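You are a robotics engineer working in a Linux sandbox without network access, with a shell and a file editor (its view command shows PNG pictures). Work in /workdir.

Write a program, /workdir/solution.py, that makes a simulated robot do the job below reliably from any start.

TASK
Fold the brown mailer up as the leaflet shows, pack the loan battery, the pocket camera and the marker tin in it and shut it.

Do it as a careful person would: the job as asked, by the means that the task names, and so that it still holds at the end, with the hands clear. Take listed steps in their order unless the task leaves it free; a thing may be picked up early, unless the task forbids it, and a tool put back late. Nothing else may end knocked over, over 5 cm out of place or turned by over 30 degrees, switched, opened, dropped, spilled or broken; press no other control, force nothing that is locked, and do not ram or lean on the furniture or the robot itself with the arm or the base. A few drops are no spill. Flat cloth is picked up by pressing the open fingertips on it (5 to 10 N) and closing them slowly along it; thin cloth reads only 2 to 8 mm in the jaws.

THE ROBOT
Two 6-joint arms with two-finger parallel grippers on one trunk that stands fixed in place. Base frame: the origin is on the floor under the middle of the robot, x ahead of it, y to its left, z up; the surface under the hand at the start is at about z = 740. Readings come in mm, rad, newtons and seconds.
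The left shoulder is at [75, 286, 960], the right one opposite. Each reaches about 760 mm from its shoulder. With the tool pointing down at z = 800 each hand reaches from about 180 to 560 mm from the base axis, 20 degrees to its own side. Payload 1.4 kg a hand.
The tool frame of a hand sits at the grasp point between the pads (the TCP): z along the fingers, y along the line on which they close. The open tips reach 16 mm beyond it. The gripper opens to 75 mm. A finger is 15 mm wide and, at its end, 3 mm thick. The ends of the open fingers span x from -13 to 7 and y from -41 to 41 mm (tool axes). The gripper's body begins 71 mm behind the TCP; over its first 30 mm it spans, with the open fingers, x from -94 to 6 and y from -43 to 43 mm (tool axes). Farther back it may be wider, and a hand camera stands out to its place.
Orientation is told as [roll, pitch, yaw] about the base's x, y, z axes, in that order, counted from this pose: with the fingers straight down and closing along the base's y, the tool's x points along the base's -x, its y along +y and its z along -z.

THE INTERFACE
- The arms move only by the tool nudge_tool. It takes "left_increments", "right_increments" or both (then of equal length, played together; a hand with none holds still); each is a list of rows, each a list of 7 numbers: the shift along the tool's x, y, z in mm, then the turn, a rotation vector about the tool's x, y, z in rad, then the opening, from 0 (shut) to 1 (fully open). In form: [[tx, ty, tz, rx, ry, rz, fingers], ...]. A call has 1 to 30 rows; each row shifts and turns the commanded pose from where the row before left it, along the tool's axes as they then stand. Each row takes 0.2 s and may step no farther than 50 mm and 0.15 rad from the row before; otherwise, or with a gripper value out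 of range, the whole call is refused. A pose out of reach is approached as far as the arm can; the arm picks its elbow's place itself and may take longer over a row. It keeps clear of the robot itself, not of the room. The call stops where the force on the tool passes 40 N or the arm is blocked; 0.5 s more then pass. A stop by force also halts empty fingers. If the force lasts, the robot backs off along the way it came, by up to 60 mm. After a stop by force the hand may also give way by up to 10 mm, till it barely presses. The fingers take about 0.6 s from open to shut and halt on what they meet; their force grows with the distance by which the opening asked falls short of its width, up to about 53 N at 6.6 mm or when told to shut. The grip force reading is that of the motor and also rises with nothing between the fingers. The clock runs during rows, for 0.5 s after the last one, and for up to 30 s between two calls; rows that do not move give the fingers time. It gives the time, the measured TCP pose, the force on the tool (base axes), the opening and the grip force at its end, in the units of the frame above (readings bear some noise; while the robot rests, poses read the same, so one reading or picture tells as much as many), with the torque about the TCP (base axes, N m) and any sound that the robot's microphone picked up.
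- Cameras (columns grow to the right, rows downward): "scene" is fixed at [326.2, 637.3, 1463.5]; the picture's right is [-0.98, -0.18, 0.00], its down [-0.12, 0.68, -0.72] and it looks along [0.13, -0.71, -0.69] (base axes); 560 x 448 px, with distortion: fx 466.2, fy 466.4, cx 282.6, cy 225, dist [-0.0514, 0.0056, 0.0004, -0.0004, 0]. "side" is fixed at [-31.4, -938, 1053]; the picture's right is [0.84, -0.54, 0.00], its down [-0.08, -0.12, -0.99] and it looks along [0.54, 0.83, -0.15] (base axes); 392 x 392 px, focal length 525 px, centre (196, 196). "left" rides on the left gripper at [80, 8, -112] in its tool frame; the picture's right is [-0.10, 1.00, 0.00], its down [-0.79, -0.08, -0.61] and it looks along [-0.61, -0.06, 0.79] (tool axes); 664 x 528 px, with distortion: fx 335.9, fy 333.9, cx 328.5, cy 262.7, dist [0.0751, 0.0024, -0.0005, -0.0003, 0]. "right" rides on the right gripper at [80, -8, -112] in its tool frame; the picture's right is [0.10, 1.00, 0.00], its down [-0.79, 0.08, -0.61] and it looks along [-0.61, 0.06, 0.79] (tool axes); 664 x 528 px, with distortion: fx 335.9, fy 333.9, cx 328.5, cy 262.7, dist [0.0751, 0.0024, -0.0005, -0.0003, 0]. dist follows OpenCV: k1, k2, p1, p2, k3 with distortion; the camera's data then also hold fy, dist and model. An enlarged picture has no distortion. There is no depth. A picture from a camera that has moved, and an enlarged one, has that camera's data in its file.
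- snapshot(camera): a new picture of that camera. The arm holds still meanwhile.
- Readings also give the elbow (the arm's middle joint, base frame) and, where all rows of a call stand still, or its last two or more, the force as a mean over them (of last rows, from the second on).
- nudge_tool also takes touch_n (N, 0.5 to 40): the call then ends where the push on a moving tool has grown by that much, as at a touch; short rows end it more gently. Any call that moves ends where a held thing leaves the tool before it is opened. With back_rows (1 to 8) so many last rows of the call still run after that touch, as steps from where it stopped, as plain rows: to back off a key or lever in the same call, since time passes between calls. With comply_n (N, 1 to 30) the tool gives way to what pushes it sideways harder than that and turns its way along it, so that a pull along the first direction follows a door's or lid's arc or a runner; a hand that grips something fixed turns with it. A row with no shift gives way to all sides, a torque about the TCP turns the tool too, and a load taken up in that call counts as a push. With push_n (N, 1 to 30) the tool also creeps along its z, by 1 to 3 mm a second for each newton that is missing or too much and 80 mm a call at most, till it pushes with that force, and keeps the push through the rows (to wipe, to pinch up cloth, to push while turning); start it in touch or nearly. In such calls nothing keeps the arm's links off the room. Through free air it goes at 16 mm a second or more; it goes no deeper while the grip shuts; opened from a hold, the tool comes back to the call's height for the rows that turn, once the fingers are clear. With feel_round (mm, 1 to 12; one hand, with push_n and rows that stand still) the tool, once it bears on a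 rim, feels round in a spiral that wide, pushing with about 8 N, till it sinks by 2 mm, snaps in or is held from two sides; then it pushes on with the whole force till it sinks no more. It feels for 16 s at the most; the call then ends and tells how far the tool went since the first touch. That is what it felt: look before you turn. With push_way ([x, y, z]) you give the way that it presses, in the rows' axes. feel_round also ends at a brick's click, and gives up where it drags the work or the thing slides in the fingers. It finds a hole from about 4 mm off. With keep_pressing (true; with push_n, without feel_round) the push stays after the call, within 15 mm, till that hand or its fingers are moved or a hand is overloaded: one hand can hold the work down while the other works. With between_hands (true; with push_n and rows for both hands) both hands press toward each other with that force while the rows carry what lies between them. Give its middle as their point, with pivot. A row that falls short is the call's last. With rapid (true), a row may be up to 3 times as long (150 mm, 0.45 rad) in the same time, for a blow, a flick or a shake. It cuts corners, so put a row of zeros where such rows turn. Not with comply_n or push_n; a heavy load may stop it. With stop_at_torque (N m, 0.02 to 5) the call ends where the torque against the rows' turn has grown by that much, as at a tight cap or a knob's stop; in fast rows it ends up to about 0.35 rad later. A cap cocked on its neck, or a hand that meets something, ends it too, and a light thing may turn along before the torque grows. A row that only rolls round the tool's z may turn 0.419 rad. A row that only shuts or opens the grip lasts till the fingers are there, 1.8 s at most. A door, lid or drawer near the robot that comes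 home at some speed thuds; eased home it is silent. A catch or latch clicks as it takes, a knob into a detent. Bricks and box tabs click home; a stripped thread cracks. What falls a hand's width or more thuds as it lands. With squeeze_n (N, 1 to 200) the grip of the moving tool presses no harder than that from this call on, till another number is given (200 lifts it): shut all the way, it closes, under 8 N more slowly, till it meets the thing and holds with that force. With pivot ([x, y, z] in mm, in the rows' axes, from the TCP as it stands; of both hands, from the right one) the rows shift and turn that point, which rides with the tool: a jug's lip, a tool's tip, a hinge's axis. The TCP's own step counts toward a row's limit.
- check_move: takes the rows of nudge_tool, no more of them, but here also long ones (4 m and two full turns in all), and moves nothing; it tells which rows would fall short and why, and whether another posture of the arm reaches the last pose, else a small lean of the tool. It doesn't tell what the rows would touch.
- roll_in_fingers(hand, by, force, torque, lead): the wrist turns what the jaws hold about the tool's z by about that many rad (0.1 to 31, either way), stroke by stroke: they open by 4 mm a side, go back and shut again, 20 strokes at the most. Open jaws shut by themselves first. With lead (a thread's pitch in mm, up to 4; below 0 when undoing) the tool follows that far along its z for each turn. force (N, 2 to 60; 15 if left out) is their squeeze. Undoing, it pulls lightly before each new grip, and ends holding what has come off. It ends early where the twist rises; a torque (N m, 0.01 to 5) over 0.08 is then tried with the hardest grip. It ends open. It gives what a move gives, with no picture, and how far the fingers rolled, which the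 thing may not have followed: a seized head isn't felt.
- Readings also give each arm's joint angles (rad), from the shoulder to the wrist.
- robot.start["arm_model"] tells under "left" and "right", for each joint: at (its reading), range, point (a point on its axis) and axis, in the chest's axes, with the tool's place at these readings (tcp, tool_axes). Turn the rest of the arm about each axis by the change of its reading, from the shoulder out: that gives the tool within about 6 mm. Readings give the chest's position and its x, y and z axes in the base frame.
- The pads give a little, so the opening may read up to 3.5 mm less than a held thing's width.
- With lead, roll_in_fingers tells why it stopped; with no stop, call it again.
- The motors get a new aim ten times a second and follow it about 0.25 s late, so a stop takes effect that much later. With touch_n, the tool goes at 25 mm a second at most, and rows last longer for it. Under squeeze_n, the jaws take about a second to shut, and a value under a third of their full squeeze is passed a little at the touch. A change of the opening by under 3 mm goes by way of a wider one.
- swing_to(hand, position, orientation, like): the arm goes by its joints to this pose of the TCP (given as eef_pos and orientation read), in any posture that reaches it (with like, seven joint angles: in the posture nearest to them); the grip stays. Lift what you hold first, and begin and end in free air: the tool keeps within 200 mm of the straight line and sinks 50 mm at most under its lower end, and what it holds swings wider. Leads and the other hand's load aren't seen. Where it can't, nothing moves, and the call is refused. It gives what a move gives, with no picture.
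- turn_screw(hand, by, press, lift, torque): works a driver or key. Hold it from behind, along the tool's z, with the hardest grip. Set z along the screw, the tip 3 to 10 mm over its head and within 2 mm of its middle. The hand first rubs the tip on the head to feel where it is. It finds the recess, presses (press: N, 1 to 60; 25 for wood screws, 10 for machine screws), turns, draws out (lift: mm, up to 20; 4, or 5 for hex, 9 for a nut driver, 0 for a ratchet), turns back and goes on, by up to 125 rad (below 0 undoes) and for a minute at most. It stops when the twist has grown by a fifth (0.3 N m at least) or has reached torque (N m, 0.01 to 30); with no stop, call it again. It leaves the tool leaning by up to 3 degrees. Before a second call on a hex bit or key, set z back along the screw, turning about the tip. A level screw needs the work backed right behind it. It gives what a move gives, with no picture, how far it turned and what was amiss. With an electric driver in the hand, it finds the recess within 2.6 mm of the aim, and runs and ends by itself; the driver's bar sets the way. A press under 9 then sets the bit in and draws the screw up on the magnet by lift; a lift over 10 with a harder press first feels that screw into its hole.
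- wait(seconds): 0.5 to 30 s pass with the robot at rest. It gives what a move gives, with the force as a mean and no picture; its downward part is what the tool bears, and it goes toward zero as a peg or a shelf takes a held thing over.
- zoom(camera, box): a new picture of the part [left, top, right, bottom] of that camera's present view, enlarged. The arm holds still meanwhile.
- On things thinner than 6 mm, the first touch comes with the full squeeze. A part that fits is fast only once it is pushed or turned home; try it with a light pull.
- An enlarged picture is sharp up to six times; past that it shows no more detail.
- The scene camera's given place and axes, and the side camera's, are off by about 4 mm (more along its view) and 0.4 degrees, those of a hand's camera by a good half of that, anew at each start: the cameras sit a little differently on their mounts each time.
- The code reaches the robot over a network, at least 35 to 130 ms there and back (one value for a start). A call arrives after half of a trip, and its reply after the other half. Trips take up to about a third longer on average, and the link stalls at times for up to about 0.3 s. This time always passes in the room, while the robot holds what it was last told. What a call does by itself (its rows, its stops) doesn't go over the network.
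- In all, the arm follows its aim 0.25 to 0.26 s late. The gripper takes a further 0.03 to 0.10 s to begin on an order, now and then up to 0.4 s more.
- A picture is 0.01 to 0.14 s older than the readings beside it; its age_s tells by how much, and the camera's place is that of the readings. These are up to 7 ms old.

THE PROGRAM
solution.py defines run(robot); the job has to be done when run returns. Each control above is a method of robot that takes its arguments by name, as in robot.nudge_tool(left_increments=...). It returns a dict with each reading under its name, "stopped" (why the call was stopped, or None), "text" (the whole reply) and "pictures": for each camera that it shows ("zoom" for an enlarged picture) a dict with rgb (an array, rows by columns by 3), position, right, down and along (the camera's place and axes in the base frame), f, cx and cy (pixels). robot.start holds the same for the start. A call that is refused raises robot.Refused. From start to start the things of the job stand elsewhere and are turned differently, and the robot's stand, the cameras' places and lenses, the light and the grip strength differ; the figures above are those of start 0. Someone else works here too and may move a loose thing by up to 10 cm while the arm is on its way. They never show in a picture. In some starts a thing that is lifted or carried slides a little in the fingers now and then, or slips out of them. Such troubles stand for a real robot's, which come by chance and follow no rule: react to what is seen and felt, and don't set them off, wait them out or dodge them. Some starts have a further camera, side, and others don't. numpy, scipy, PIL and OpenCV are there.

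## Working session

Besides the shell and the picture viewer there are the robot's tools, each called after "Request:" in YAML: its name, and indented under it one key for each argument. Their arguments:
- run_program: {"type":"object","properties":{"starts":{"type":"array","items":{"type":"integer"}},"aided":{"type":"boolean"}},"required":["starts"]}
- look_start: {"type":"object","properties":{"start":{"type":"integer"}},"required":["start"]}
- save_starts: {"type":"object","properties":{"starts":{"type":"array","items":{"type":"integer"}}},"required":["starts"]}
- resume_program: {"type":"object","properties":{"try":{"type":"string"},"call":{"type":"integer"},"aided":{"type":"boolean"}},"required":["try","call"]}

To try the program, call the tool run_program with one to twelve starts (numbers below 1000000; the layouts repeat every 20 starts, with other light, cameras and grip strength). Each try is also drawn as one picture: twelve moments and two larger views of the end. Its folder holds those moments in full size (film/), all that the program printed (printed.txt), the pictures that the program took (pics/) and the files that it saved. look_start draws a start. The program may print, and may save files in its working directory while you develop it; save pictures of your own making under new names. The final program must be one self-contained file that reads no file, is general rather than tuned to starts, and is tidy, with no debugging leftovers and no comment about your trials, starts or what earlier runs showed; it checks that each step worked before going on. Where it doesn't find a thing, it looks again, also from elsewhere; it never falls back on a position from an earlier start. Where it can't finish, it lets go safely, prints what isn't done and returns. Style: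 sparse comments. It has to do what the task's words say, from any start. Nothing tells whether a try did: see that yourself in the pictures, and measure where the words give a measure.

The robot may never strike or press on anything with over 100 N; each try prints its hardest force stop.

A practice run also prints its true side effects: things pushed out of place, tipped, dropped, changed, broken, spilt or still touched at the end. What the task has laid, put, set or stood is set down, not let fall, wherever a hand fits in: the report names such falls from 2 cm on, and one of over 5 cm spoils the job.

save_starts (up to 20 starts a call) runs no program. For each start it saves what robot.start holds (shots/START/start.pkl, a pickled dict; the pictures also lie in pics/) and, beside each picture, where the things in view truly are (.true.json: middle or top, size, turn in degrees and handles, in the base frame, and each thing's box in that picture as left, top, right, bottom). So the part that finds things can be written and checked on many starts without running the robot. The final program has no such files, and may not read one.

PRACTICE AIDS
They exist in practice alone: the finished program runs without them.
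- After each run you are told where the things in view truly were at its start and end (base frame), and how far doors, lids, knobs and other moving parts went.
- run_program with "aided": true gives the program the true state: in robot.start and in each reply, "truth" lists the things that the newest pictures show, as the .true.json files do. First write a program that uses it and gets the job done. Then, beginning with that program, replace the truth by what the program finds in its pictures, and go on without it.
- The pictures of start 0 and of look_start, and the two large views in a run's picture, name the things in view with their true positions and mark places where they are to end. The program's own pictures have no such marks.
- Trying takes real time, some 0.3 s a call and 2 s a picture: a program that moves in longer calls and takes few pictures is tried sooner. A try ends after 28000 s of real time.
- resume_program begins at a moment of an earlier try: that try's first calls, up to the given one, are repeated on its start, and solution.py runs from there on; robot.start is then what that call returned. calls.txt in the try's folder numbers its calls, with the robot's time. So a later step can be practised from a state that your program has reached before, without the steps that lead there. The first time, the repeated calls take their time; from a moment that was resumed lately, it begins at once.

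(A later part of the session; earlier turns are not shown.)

```bash
cd /workdir/dev; cat i_fold.py
```

```text
# ---------------------------------------------------------------- folding

LID_ATTITUDE = (78, 76, -90)
FRONT_ATTITUDE = (45, 38, 45)
EAR_KEYS = {'front': ((-18, 25, 33, -80), (20, 28, 35, -80), (60, 55, 45, -80), (110, 75, 57, -90), (148, 80, 60, -90)),
            'back': ((-18, 95, 48, -90), (45, 75, 50, -90), (100, 58, 57, -90), (148, 50, 58, -90))}
ROLL_FROM_RAISED = ((35, 15, 55), (50, 25, 48), (65, 32, 42), (80, 40, 35), (90, 50, 25), (90, 60, 10))
ROLL_FROM_FLAT = ((25, 0, 62), (37, 0, 56), (50, 0, 50), (65, 2, 43), (80, 5, 36), (90, 15, 30), (90, 30, 25), (90, 45, 18),
                  (90, 60, 10))


def rolled(angles, s):
    return angles['top' + MARK[s]] + angles['inner' + MARK[s]]


def hold_flap(bench, s, force=15):
    bench.hold(s, (135, -8), (85, 42, -70), 45, 0.0, force)


def straddle(bench, s):
    """Holds the box with the fingers wide apart, so that it cannot turn."""
    bench.hold(s, (100, 1), (0, 37, 0), 90, 0.92)


def catch_flap(bench, s, v, force):
    """Pushes on a side flap's edge and carries it up by friction, till the crease of the wall top gives."""
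    def at(angle, radius):
        out, up = way(angle)
        return bench.tip(s, (95.7 + radius * out, v, radius * up), (0, 0, 0))

    def press(angle, along, lift=0.0):
        out, up = way(angle)
        return bench.push(s, -along * out - lift * up, 0, lift * out - along * up)
    bench.bring(s, at(0, 115), 0.0, 12)
    bench.go(s, -2 * UP, (at(0, 108.5), press(0, force, -2)), step=12)
    bench.go(s, *[(at(a, r), press(a, f, 0.3)) for a, r, f in ((5, 107, force), (15, 105, force), (22, 103, 2.6), (30, 99, 2.3), (40, 93, 2))],
             step=4)
    bench.go(s, (at(25, 112), FREE), at(25, 135), step=10)
    bench.angles['top' + MARK[s]] = 15


def lift_flap(bench, s, *holder):
    tries, made = itertools.cycle(((5, 3.6), (22, 3.0), (-12, 4.0), (30, 2.6))), []

    def act():
        bench.hold(-s, *holder)
        made.append(next(tries))
        catch_flap(bench, s, *made[-1])
    bench.ensure('lift a side flap', lambda a: rolled(a, s) > (12 if made else 20), act, {'top' + MARK[s]: (0, 50)}, 12)


def pinch_flap(bench, s):
    """Takes hold of a raised side flap; returns the hand's pose."""
    T = bench.tip(s, (174, 0, 27), (90, 45, -90))
    bench.bring(s, T @ pose(p=[0, 0, -35]), 0.8, 10)
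    bench.go(s, T, step=12)
    bench.pinch(s, 50)
    return T


def beside_lid(bench, s):
    bench.bring(s, bench.tip(s, (155, 152, 32), LID_ATTITUDE), 0.0, 25, 60)


def slip_under_lid(bench, s):
    far = np.interp(bench.place[0, 3], (425, 447), (175, 153))
    bench.go(s, *[bench.tip(s, (u, min(v, far), 32), LID_ATTITUDE) for u, v in ((125, 168), (90, 175), (62, 175))], step=12)


def prop_up(bench, s):
    """One hand tilts the blank about its front edge, so that the other can slip its fingers under the lid."""
    pinch = pinch_flap(bench, s)

    def tilted(angle, back=0.0, lift=0.0):
        turned = about(apply(bench.place, [0, -103, 0]), bench.place[:3, 0] * np.radians(angle)) @ pinch
        return shifted(turned, bench.push(s, 0, -back, lift))
    beside_lid(bench, -s)
    bench.go(s, tilted(29, 10, 10), step=8, turn=0.05)
    show(bench, 'lifted')
    slip_under_lid(bench, -s)
    bench.go(s, tilted(14, 10), tilted(8), step=6, turn=0.04)
    bench.go(s, 0.7, tilted(8) @ pose(p=[0, 0, -60]), step=12)
    show(bench, 'propped')


def under_lid(bench, s, crease, angle, force=0.0):
    """The pose and push with which the fingers turn the lid, and all up to the crease, about that crease."""
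    if crease == 'front':
        return bench.behind(s, 'lid', {crease: angle}, (60, 155), LID_ATTITUDE, force, 'front')
    T, push = bench.behind(s, 'lid', {crease: angle}, (60, np.interp(angle, (60, 110), (158, 136))), LID_ATTITUDE, force)
    return shifted(T, max(0, TABLE + 32 - apply(T, TIP)[2]) * UP), push


def bend_by_lid(bench, s, crease, start, most, end, force, seconds):
    bench.go(s, *[under_lid(bench, s, crease, a, force) for a in range(start, most + 1, 4)], step=13)
    show(bench, crease + ' over')
    bench.rig.wait(seconds)
    bench.go(s, *[under_lid(bench, s, crease, a) for a in np.linspace(most - 8, end, 10)], step=16)


def start_creases(bench, s):
    """Gives the front and the back crease a first bend, so that the walls stand off the table. The fingers stay under the lid."""
    lift_flap(bench, -s, (10, 22), (85, 50, -90))
    prop_up(bench, -s)
    if bench.angles['front'] < 15:
        bench.hold(-s, (-10, -71), (55, 30, 45))
        bend_by_lid(bench, s, 'front', 18, 80, 15, 0.5, 5)
        bench.angles['front'] = 33
    bench.hold(-s, *BASE_HOLD, 50)
    bend_by_lid(bench, s, 'back', 34, 82, 18, 0.9, 3)
    bench.angles.update({'back': 38, 'wing' + MARK[s]: 19})
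    bench.holds[s] = 'lid'
    bench.shift(-s, 20, -15, 40)


def raise_back(bench, s):
    if s not in bench.holds and bench.angles['back'] < 30:
        start_creases(bench, s)
    hold_flap(bench, -s)
    if s not in bench.holds:
        beside_lid(bench, s)
        slip_under_lid(bench, s)
    bend_by_lid(bench, s, 'back', min(70, int(bench.angles['back'])), 160, 72, 0.9, 25)
    bench.angles.update(back=88, lid=6)
    bench.shift(s, 120, 0, 0)


def swing(bench, s, panel, spot, keys, force=0.0, step=8):
    """Follows a panel round its crease with the shut fingers. Keys are (angle, heading, lean, twist)."""
    keys = np.array(keys, float)
    ways = np.vstack([np.linspace(a, b, int(np.ceil(abs(b - a).max() / 8)) + 1)[1:] for a, b in zip(keys, keys[1:])])
    bench.go(s, *[bench.behind(s, panel, {**bench.angles, panel: angle}, spot, attitude, force) for angle, *attitude in ways], step=step)


def raise_front(bench, s, u=-80):
    """Takes the front wall up by its edge, then over by its face."""
    bench.hold(-s, (122, 15), (55, 44, -55), 45)
    start = min(bench.angles['front'], 62)
    points = apply(inv(bench.place) @ bench.tip(s, (u, 0, 0), FRONT_ATTITUDE), FINGERS)
    rise = min(17.0, 51.7 * way(start)[1] - 6)
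    ahead = points[abs(points[:, 2] - rise) < 2, 1].max()

    def at(angle, radius, press=0.0, lift=0.0):
        out, up = way(angle)
        return (bench.tip(s, (u, -51 - radius * out - ahead, radius * up - rise), FRONT_ATTITUDE),
                bench.push(s, 0, press * out + lift * up, lift * out - press * up))
    bench.bring(s, at(start - 2, 68)[0], 0.0, 20)
    bench.go(s, at(start, 51.7, 1.2, 0.2), *[at(a, 51.7, 0.8, 1.2) for a in np.arange(start + 8, 71, 8)], step=6)
    swing(bench, s, 'front', (u, -92), ((70, *FRONT_ATTITUDE), (160, *FRONT_ATTITUDE)), 2.6, 6)
    show(bench, 'front over')
    bench.rig.wait(25)
    swing(bench, s, 'front', (u, -92), ((160, *FRONT_ATTITUDE), (70, *FRONT_ATTITUDE)), 0, 14)
    bench.angles['front'] = 88


def bend_wing(bench, s, goal):
    """Pinches a wing and turns it to an angle, from where it springs part of the way back."""
    name, lid = 'wing' + MARK[s], panel_frames(bench.angles)['lid']
    start = max(bench.angles[name], -5)

    def at(angle, radius=13):
        out, up = way(angle)
        return bench.tip(s, apply(lid, [87.4 + radius * out, 150, CARD / 2 + radius * up]), (90 - angle, 66 if goal > 0 else 52, 0), (-2, 0, 15.6))
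    bench.bring(s, at(start, 58), 0.7, 10)
    bench.go(s, at(start), step=15)
    bench.pinch(s)
    bench.go(s, *[at(a) for a in np.linspace(start, goal, 8)])
    end = bench.angles[name] = start + 0.6 * (goal - start)
    bench.go(s, at(end), 0.25, at(end, 62))


def fold_ear(bench, s, wall):
    straddle(bench, -s)
    panel, keys = wall + ' ear' + MARK[s], EAR_KEYS[wall]
    spot = (129, 65 if wall == 'back' else -65)
    first = bench.behind(s, panel, {**bench.angles, panel: keys[0][0]}, spot, keys[0][1:])[0]
    bench.bring(s, shifted(first, bench.push(s, 45, 0, 8)), 0.0, 20, 70)
    bench.go(s, first, step=12)
    swing(bench, s, panel, spot, keys, 0.4)
    show(bench, panel + ' over')
    bench.rig.wait(8)
    swing(bench, s, panel, spot, (keys[-1], keys[-2], (80, *keys[-2][1:])))
    bench.angles[panel] = 85
    bench.shift(s, 55, 0, 25)


def square_wall(bench, s, wall):
    """Pushes the front or the back wall upright."""
    straddle(bench, -s)
    panel, spot, attitude = ('front', (55, -92), FRONT_ATTITUDE) if wall == 'front' else ('lid', (55, 125), LID_ATTITUDE)
    first = bench.behind(s, panel, {wall: min(66, bench.angles[wall] - 12)}, spot, attitude)[0]
    aside = shifted(first, bench.push(s, 120, 0, 0) if wall == 'back' else 45 * UP)
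    bench.bring(s, aside, 0.0, 0, 90)
    bench.go(s, first)
    bench.go(s, *[bench.behind(s, panel, {wall: a}, spot, attitude, f) for a, f in ((80, 0.4), (88, 1.0), (94, 1.6))], step=4)
    show(bench, wall + ' pushed')
    bench.rig.wait(4)
    bench.go(s, (first, FREE), aside, step=15)
    bench.angles[wall] = 86


def on_side(outer, turned, radius, off=0.0):
    """A point at some distance along the inner wall and off its outer face, and that face's normal."""
    F = panel_frames({'outer+': outer, 'top+': min(turned, 90), 'inner+': max(turned - 90, 0)})['inner+']
    return apply(F, [152.6 + radius, -8, CARD / 2 - off]), -F[:3, 2]


def astride(outward):
    return 0, 35, 0, outward


BASE_HOLD = ((42, -3), (60, 35, 5))


def raise_side(bench, s):
    """Pinches the inner wall and pulls the outer wall up by it."""
    def at(outer, turned):
        return bench.tip(s, on_side(outer, turned, 32)[0], astride(90 - outer - turned))
    if bench.angles['outer' + MARK[s]] < 10:
        lift_flap(bench, s, *BASE_HOLD)
    bench.hold(-s, *BASE_HOLD)
    start = max(0, bench.angles['outer' + MARK[s]] - 5)
    bench.bring(s, at(start, 45 - start * 0.4) @ pose(p=[0, 0, -35]), 0.7, 10)
    bench.go(s, at(start, 45 - start * 0.4), step=12)
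    bench.pinch(s)
    bench.go(s, *[at(a, 45 - a * 0.4) for a in np.linspace(start, 90, 10)], step=8)
    show(bench, 'raised')
    bench.go(s, at(70, 15), at(55, 20), step=10)
    bench.go(s, 0.5, at(55, 20) @ pose(p=[0, 0, -45]))
    bench.angles['outer' + MARK[s]] = 40


def rolling(bench, s, outer, turned, outward, spare=None, force=1.3):
    point, normal = on_side(outer, turned, np.interp(turned, (30, 60), (36, 31)), 1.5 if spare else 3.5)
    width = 0 if spare is None else max(0, (96.5 + spare - point[0]) / way(outward)[0])
    return (bench.tip(s, point, astride(outward), (0, width / 2 + 1.2, 15.6)), width / 75,
            bench.push(s, *(-force * normal - [0.4, 0, 0])))


def roll_side(bench, s, keys):
    """The leading finger rolls the inner wall over, the other comes down outside; the jaws shut and draw the tab home."""
    rig, hand = bench.rig, HAND[s]
    bench.go(s, *[rolling(bench, s, *k) for k in keys], step=7)
    show(bench, 'over')
    bench.go(s, rolling(bench, s, 90, 62, 10, 20), step=3)
    bench.go(s, rolling(bench, s, 90, 66, 27, 20), rolling(bench, s, 90, 78, 26, 4, 1.6), step=3, turn=0.06)
    show(bench, 'astride', hand)
    bench.go(s, *[rolling(bench, s, 90, turned, outward, 3.5, 2.0)
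                  for turned, outward in ((90, 22), (105, 16), (120, 11), (133, 7), (146, 4), (158, 2))], step=5)
    show(bench, 'down', hand)
    shut, clicks = bench.tip(s, (93.5, -5, 19), astride(0)), rig.clicks
    rig.play({hand: rig.line(hand, (shut, 0.12, FREE), step=3) + [(shut, 0.0, FREE)] * 8}, squeeze_n=50)
    for pull in (0, 6, 10):
        if rig.width(hand) > 8:
            rig.play({hand: [(shut, 0.0, pull * UP)] * 8})
    show(bench, 'shut %.1f %s' % (rig.width(hand), bench.reached(s)), hand)
    rig.play({hand: [(shut, 0.0, -f * UP) for f in (0, 0, 0, 4, 8, 11, 14, 16, 18, 18)]}, squeeze_n=8)
    show(bench, 'drawn %.1f %s' % (rig.width(hand), bench.reached(s)), hand)
    bench.go(s, (bench.tip(s, (93.5, -5, bench.reached(s)[2]), astride(0)), FREE), 0.25)
    bench.shift(s, 0, -12, 60)
    bench.angles.update({'outer' + MARK[s]: 80, 'top' + MARK[s]: 80, 'inner' + MARK[s]: 80})
    if rig.clicks > clicks:
        locked(bench, s)


def locked(bench, s):
    names = [name + MARK[s] for name in ('outer', 'top', 'inner', 'front ear', 'back ear')]
    bench.angles.update(dict.fromkeys(names, 90.0))
    bench.locked += names


def clamp(bench, s, v=-18, height=32, lean=46, press=8):
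    """Holds the box by a finished side wall."""
    if bench.holds.get(s) != height:
        bench.bring(s, bench.tip(s, (93.5, v, height), (0, lean, 0)), 0.35, 72 - height)
        bench.rig.grasp(HAND[s], 25)
        bench.go(s, -press * UP)
        bench.holds[s] = height


def unclamp(bench, s):
    if s in bench.holds:
        bench.go(s, FREE, 0.3)
        bench.shift(s, 0, -12, 60)


def roll_raised_side(bench, s):
    bench.bring(s, shifted(rolling(bench, s, *ROLL_FROM_RAISED[0])[0], bench.push(s, 25, 0, -3)), 0.0, 25, 60)
    roll_side(bench, s, ROLL_FROM_RAISED)


def first_side(bench, s):
    outer = 'outer' + MARK[s]
    bench.ensure('raise the first side wall', lambda a: a[outer] > 28, lambda: raise_side(bench, s), side_ranges(s, 70, 60))
    bench.hold(-s, *BASE_HOLD)
    roll_raised_side(bench, s)


def second_side(bench, s):
    """The other hand tilts the box by its finished wall, so that the fingers get under the flat flap."""
    clamp(bench, -s, -5, 16, 35, 16)
    if bench.angles['outer' + MARK[s]] > 35:
        return roll_raised_side(bench, s)
    flat, first = bench.rig[HAND[-s]].target, rolling(bench, s, 16, 0, 66)[0]
    bench.bring(s, shifted(first, bench.push(s, 50, 0, 0)), 0.0, 20, 80)
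    bench.go(-s, FREE, about(apply(bench.place, [-96.5 * s, 0, 0]), -s * bench.place[:3, 1] * np.radians(13)) @ flat, turn=0.04)
    show(bench, 'tilted')
    bench.go(s, first, step=12)
    bench.go(-s, flat, -16 * UP, turn=0.04)
    show(bench, 'under')
    roll_side(bench, s, ROLL_FROM_FLAT)


def side_ranges(s, outer, turned):
    return {'outer' + MARK[s]: (0, outer), 'top' + MARK[s]: (0, turned)}


def fold_back(bench, s):
    wing = 'wing' + MARK[s]
    bench.ensure('start the front and back creases', lambda a: a['front'] > 14 and a['back'] > 22, lambda: start_creases(bench, s),
                 {'front': (0, 60), 'back': (0, 70), wing: (0, 50), 'top' + MARK[-s]: (0, 50)}, 4)
    bench.ensure('raise the back wall', lambda a: a['back'] > 78, lambda: raise_back(bench, s), {'back': (20, 110), wing: (0, 50)})


def straighten_wing(bench, s):
    straddle(bench, -s)
    bend_wing(bench, s, -14)


def fold_front_and_ears(bench, s):
    wing = 'wing' + MARK[s]
    bench.ensure('raise the front wall', lambda a: a['front'] > 78, lambda: raise_front(bench, s), {'front': (0, 115)})
    bench.angles[wing] = np.clip(bench.angles[wing], 12, 24)
    bench.ensure('straighten the wing', lambda a: a[wing] < 9, lambda: straighten_wing(bench, s), {wing: (-25, 50)}, 2, False)
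    for side in (s, -s):
        for wall in ('front', 'back'):
            ear = wall + ' ear' + MARK[side]
            bench.ensure(f'fold the {HAND[side]} {wall} ear', lambda a: a[ear] > 70, lambda: fold_ear(bench, side, wall),
                         {wall: (65, 105), ear: (0, 120)})
        if side == s:
            straddle(bench, s)
            bench.shift(-s, 0, -40, 70)
    for wall in ('front', 'back'):
        bench.ensure(f'square the {wall} wall', lambda a: a[wall] > 85, lambda: square_wall(bench, -s, wall), {wall: (65, 105)}, 2, False)
    bench.shift(s, 0, -40, 70)
    bench.inspect()


def fold_sides(bench, s):
    for side, act in ((-s, first_side), (s, second_side)):
        outer = 'outer' + MARK[side]
        bench.ensure(f'lock the {HAND[side]} side wall', lambda a: outer in bench.locked, lambda: act(bench, side),
                     side_ranges(side, 95, 180), 5, False)
        if bench.angles[outer] < 82 or rolled(bench.angles, side) < 165:
            raise Unfinished(f'could not lock the {HAND[side]} side wall')
        locked(bench, side)
        if side == -s:
            bench.shift(s, 25, -8, 50)
            bench.shift(s, 65, -4, 30)
    unclamp(bench, -s)
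```

```bash
cd /workdir/dev; cat d_rig.py e_setup.py
```

```text
# ---------------------------------------------------------------- the two arms

class Unfinished(Exception):
    """The job cannot be finished."""


class Mishap(Exception):
    """A step went wrong; it may be tried again."""


# An arm's errors: joint offsets, tool, base, link lengths, sag under its weight, play in the first joint.
ERROR_SPREAD = np.r_[[0.02, 0.02, 0.02, 0.05, 0.05, 0.05], [1.5] * 3, [0.004] * 3, [5, 5, 3, 0.008, 0.008, 1e-4], [1.5] * 2,
                     [0.001, 0.002, 0.004, 0.004], 0.001]
ERROR_USUAL = np.r_[np.zeros(6), -1, np.zeros(13), [0.0005, 0.002, 0.004, 0.001], -0.0015]
SLACK = np.radians([0.15, 0.32, 0.3, 0.24, 0.22, 0.21])
TIP = vec(0, 0, 15.6)
FREE = np.zeros(3)


class Arm:
    """One arm's command and its calibration. Poses are true poses in the base frame unless named otherwise."""
    contact = TIP
    lost = False
    trims = 0

    def __init__(self, hand, start):
        self.hand = hand
        self.command = reading_of(start, hand)
        self.mount = inv(self.command) @ View(start['pictures'][hand]).given
        self.error = ERROR_USUAL.copy()
        self.lead = np.zeros(6)
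        self.trim = np.zeros(6)
        self.aim = self.q = joints_of(start, hand)
        self.grip = 1.0
        self.push = np.zeros(3)

    def true(self, q, error=None, way=0.0):
        e = self.error if error is None else error
        sag = np.r_[e[24] * way, e[20:24] * (weight_torques(q) - [0, 9, 4, 0, 0, 0])[1:5], 0]
        return chain(self.hand, q + e[:6] + sag, e[12:18], e[18:20])[-1] @ nudged(e[6:12])

    def solve(self, T):
        """Joint readings for a pose, and their margin to the limits."""
        q = inverse(self.hand, T)[0] - self.error[:6]
        for _ in range(3):
            q, margin = inverse(self.hand, T @ inv(self.true(q)) @ forward(self.hand, q))
        return q, margin

    @property
    def way(self):
        return self.lead[0] / SLACK[0]

    @property
    def pose(self):
        return self.true(self.q, way=self.way)

    @property
    def target(self):
        return self.true(self.aim)

    def row(self, T, grip, push):
        """The nudge row to a pose. Each joint's aim leads by its friction, and by what the push at the tips needs."""
        q = self.solve(T)[0]
        self.lead = np.clip(self.lead + 2 * (q - self.aim), -SLACK, SLACK)
        give = push @ jacobian(self.hand, q, self.contact) / 1000 / STIFFNESS
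        command = forward(self.hand, np.clip(q + self.lead + self.trim + give, JOINT_LOW, JOINT_HIGH))
        step = inv(self.command) @ command
        shift, turn = step[:3, 3], rotvec(step[:3, :3])
        share = min(1.0, 49 / (np.linalg.norm(shift) + 1e-9), 0.148 / (np.linalg.norm(turn) + 1e-9))
        self.command = self.command @ pose(rot(share * turn), share * shift)
        self.aim, self.grip, self.push = q, grip, push
        return [float(x) for x in (*(share * shift), *(share * turn), np.clip(grip, 0, 1))]


class Rig:
    def __init__(self, robot):
        self.robot = robot
        self.reply = robot.start
        self.arms = {hand: Arm(hand, robot.start) for hand in HANDS}
        self.gains = {}
        self.sightings, self.places = [], []
        self.clicks, self.dropped = 0, None
        self.scene = View(robot.start['pictures']['scene']).given
        self.scene_error = np.eye(4)

    def __getitem__(self, hand):
        return self.arms[hand]

    def read(self, reply):
        self.reply = reply
        self.clicks += 'click' in str(reply.get('heard'))
        for hand, arm in self.arms.items():
            arm.q = (joints_of(reply, hand) + inverse(hand, reading_of(reply, hand))[0]) / 2

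    def play(self, paths, **options):
        """Runs lists of (pose, opening, push), one a row."""
        count = max(len(path) for path in paths.values())
        for first in range(0, count, 30):
            rows = {hand + '_increments': [self[hand].row(*path[min(i, len(path) - 1)])
                                           for i in range(first, min(count, first + 30))]
                    for hand, path in paths.items()}
            self.read(self.robot.nudge_tool(**rows, **options))
            for hand, arm in self.arms.items():
                arm.lost |= hand + ' hand out of reach' in self.reply['text']
            if self.reply['stopped']:
                return self.carry_on(paths, first)

    def carry_on(self, paths, first):
        """A stop makes both arms' commands their measured poses. Where only a grip was lost, the rest is played all the same."""
        why = self.reply['stopped']
        for hand, arm in self.arms.items():
            arm.command, arm.lost = reading_of(self.reply, hand), True
        if 'left the tool' not in why:
            for arm in self.arms.values():
                arm.aim, arm.lead, arm.push = arm.q, np.zeros(6), FREE
            raise Mishap(why)
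        note('LEFT', why[:40])
        self.dropped = self['left' if 'left hand' in why else 'right'].pose
        done = first + int(re.search(r'\d+', why).group())
        rest = {hand: paths.get(hand, [(arm.target, arm.grip, arm.push)]) for hand, arm in self.arms.items()}
        self.play({hand: path[done:] or path[-1:] for hand, path in rest.items()})

    def wait(self, seconds):
        self.read(self.robot.wait(seconds=seconds))

    def settle(self, hand):
        """In free air: brings the arm to where it was sent, and trims its command by what the readings show."""
        arm = self[hand]
        for attempt in range(6):
            goal = arm.target
            distance = gap(goal, arm.pose)[0]
            loaded = arm.grip == 0 and self.width(hand) > 10
            if not arm.lost and distance < (12 if loaded else 6):
                if not loaded:
                    arm.trim = arm.trim + (arm.aim - arm.q) * max(0.15, 1 / (arm.trims + 2))
                    arm.trims += 1
                return
            note('settle', hand, arm.lost, round(distance, 1))
            if attempt % 3 == 2 or arm.lost and attempt:
                arm.command = forward(hand, arm.q + arm.lead + arm.trim)
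                arm.aim, arm.lost, arm.trims = arm.q, False, 0
                self.move(hand, goal)
            self.wait(0.8)
        if gap(arm.target, arm.pose)[0] > 15:
            raise Mishap('the arm does not get there')

    def line(self, hand, *stops, step=25, turn=0.11):
        """Straight legs through the stops. A stop is a pose, an opening, a push, or a tuple of those."""
        arm = self[hand]
        now, path = [arm.grip, arm.push, arm.target], []
        for stop in stops:
            new = list(now)
            for part in stop if isinstance(stop, tuple) else (stop,):
                new[np.ndim(part)] = part
            distance, angle = gap(now[2], new[2])
            n = int(np.ceil(max(distance / step, angle / turn, abs(new[0] - now[0]) * 3, np.linalg.norm(new[1] - now[1]) / 4, 0.5)))
            path += [(blend(now[2], new[2], t), now[0] + (new[0] - now[0]) * t, now[1] + (new[1] - now[1]) * t)
                     for t in np.arange(1, n + 1) / n]
            now = new
        return path

    def sweep(self, hand, goal, grip=None, start=None):
        """A path that is straight in the joint angles."""
        arm = self[hand]
        a, b = arm.aim if start is None else arm.solve(start)[0], arm.solve(goal)[0]
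        fine = [arm.true(q) for q in np.linspace(a, b, 9)]
        steps = np.array([gap(A, B) for A, B in zip(fine, fine[1:])])
        n = int(np.ceil(max(8 * (steps / [38, 0.125]).max(), abs(b - a).max() / 0.16, 0.5)))
        low = min(fine[0][2, 3], fine[-1][2, 3]) - TABLE
        return [(raised(arm.true(q), low), arm.grip if grip is None else grip, FREE) for q in np.linspace(a, b, n + 1)[1:]]

    def move(self, hand, *stops, **pace):
        self.play({hand: self.line(hand, *stops, **pace)})

    def force(self, hand):
        return np.array(self.reply[hand + '_contact_force'], float)

    def width(self, hand):
        return self.reply[hand + '_grip_width']

    def grasp(self, hand, squeeze):
        """Shuts the fingers where they are; returns the width of what they hold."""
        self.play({hand: [(self[hand].target, 0.0, FREE)] * 6}, squeeze_n=squeeze)
        return self.width(hand)

    def look(self, camera, spot=None, radius=None):
        """A picture of a camera; of the scene camera also one that is enlarged round a spot."""
        if spot is None:
            picture = self.robot.snapshot(camera=camera)['pictures'][camera]
        else:
            whole = View(self.robot.start['pictures'][camera], self.scene_error @ self.scene)
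            size = vec(*whole.rgb.shape[1::-1]) - 1
            half = size * min(0.5, radius * whole.focal[0] / np.linalg.norm(spot - whole.place[:3, 3]) / size[1])
            middle = np.clip(whole.project(spot), half, size - half)
            picture = self.robot.zoom(camera=camera, box=np.r_[middle - half, middle + half].tolist())['pictures']['zoom']
        if camera not in self.gains:
            self.gains[camera] = colour_gains(View(picture))
        view = View(picture, None, self.gains[camera])
        view.place = self[camera].pose @ self[camera].mount if camera in HANDS else self.scene_error @ view.given
        return view

    def calibrate(self, blank):
        """Fits the arms' errors and the blank's places to all sightings; returns its newest place."""
        n, places = len(ERROR_SPREAD), self.places + [blank]
        noise = np.diag(np.r_[np.full(3, 0.4), np.full(3, 0.0015)] ** 2)

        def place(index, y):
            return places[index] @ planar(*(y * [8, 8, 0.016]), 0)

        def miss(sighting, y):
            hand, q, way, index, seen, _ = sighting
            camera = self[hand].true(q, ERROR_USUAL + y[:n] * ERROR_SPREAD, way) @ self[hand].mount
            return difference(inv(camera) @ place(index, y[n:]) @ inv(seen))
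        x = np.r_[np.concatenate([(self[hand].error - ERROR_USUAL) / ERROR_SPREAD for hand in HANDS]), np.zeros(3 * len(places))]
        for turn in range(5):
            normal, slope, sizes = np.eye(len(x)), x.copy(), []
            for sighting in self.sightings:
                own = np.r_[HANDS.index(sighting[0]) * n + np.arange(n), 2 * n + 3 * sighting[3] + np.arange(3)]
                r = miss(sighting, x[own])
                J = np.column_stack([miss(sighting, x[own] + d) - r for d in 0.01 * np.eye(n + 3)]) / 0.01
                weight = np.linalg.inv(sighting[5] + noise)
                sizes.append(np.sqrt(r @ weight @ r / 6))
                weight /= 1 + (sizes[-1] / 3) ** 2 if turn > 1 else 1
                normal[np.ix_(own, own)] += J.T @ weight @ J
                slope[own] += J.T @ weight @ r
            x -= np.linalg.solve(normal, slope)
        for hand, y in zip(HANDS, x[:2 * n].reshape(2, n)):
            self[hand].error = ERROR_USUAL + y * ERROR_SPREAD
        note('misfit', len(sizes), np.sort(sizes))
        self.places = [place(i, y) for i, y in enumerate(x[2 * n:].reshape(-1, 3))]
        return self.places[-1]


def raised(T, height):
    return shifted(T, max(0, TABLE + height - T[2, 3]) * UP)


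def tool_axes(z, x):
    z = unit(z)
    x = unit(np.asarray(x, float) - z * np.dot(x, z))
    return np.column_stack([x, np.cross(z, x), z])


def leaning(heading, lean, twist=0.0):
    """Tool axes, in degrees: the fingers lean toward a heading; untwisted, the camera trails that heading."""
    return rot([0, 0, np.radians(heading)]) @ rot([0, -np.radians(lean), 0]) @ rot([0, 0, np.radians(twist)]) @ DOWN_AXES


def parked(hand):
    return pose(leaning(0, 0), [290, 330 * SIDE[hand], 960])


# ---------------------------------------------------------------- finding the blank

BLANK_MIDDLE = vec(0, 50, 0)


def viewpoint(rig, hand, spot, distance, lean, twist):
    """A pose from which the hand camera has a spot in the free part of its picture."""
    shoulder = vec(60, 300 * SIDE[hand], 0)
    heading = np.degrees(np.arctan2(*(spot - shoulder)[1::-1]))
    for more in range(0, 45, 5):
        R = leaning(heading, lean + more, twist)
        T = pose(R, spot - distance * R @ unit([-0.36, 0, 1]) - R @ rig[hand].mount[:3, 3])
        if rig[hand].solve(T)[1] > 0.12 and T[2, 3] > TABLE + 65 and apply(T, rig[hand].mount[:3, 3])[0] > 205:
            return T
    return None


def take_views(rig, hand, spot, stances):
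    """Looks at a spot from each (distance, lean, twist) in reach; returns (joint angles, play, view) of each."""
    arm, views = rig[hand], []
    for stance in stances:
        T = viewpoint(rig, hand, spot, *stance)
        if T is not None:
            rig.play({hand: rig.sweep(hand, T, 1.0) + [(T, 1.0, FREE)]})
            rig.settle(hand)
            views.append((arm.q, arm.way, rig.look(hand)))
    rig.play({hand: rig.sweep(hand, parked(hand))})
    return views


def add_sightings(rig, hand, views, blank):
    for q, play, view in views:
        view.place = rig[hand].true(q) @ rig[hand].mount
        seen = fit_blank(view, blank)
        if seen is not None:
            rig.sightings.append((hand, q, play, len(rig.places), *seen))


def align_scene(rig, blank):
    view = rig.look('scene', apply(blank, BLANK_MIDDLE), 260)
    seen = fit_blank(view, blank, 25)
    if seen is not None:
        shown = view.place @ seen[0]
        turn = about(apply(shown, BLANK_MIDDLE), wrap(yaw_of(blank) - yaw_of(shown)) * UP)
        rig.scene_error = shifted(turn, apply(blank, BLANK_MIDDLE) - apply(shown, BLANK_MIDDLE)) @ rig.scene_error
        note('scene', difference(inv(blank) @ rig.scene_error @ view.given @ seen[0]) * [1, 1, 1, 57, 57, 57])


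def survey(rig):
    """Finds the blank, and calibrates both arms and their cameras on it."""
    rig.play({hand: rig.sweep(hand, parked(hand), 1.0) for hand in HANDS})
    pictures = [rig.look('scene')]
    for hand in HANDS:
        pictures += [view for *_, view in take_views(rig, hand, vec(460, 170 * SIDE[hand], TABLE), ((400, 0, 0),))]
    blank, share = find_blank(pictures)
    if share < 0.5:
        raise Unfinished('the mailer was not found')
    for hand in HANDS:
        views = take_views(rig, hand, apply(blank, [0, 25, 0]),
                           ((300, 0, 0), (260, 10, 70), (260, 30, 20), (240, 25, -60), (250, 5, -85), (230, 10, 0)))
        mount = fit_mount([view for *_, view in views], rig[hand].mount)
        if mount is None:
            raise Unfinished('the fingers do not show in the hand camera')
        rig[hand].mount = mount
        add_sightings(rig, hand, views, blank)
    blank = rig.calibrate(blank)
    align_scene(rig, blank)
    return blank


def resurvey(rig, blank):
    """Calibrates further on the blank where it is going to be folded."""
    for hand in HANDS:
        add_sightings(rig, hand, take_views(rig, hand, apply(blank, [-30 * SIDE[hand], 20, 0]),
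                                            ((330, 36, 0), (240, 35, -70), (230, 20, 50))), blank)
    blank = rig.calibrate(blank)
    align_scene(rig, blank)
    return blank
```

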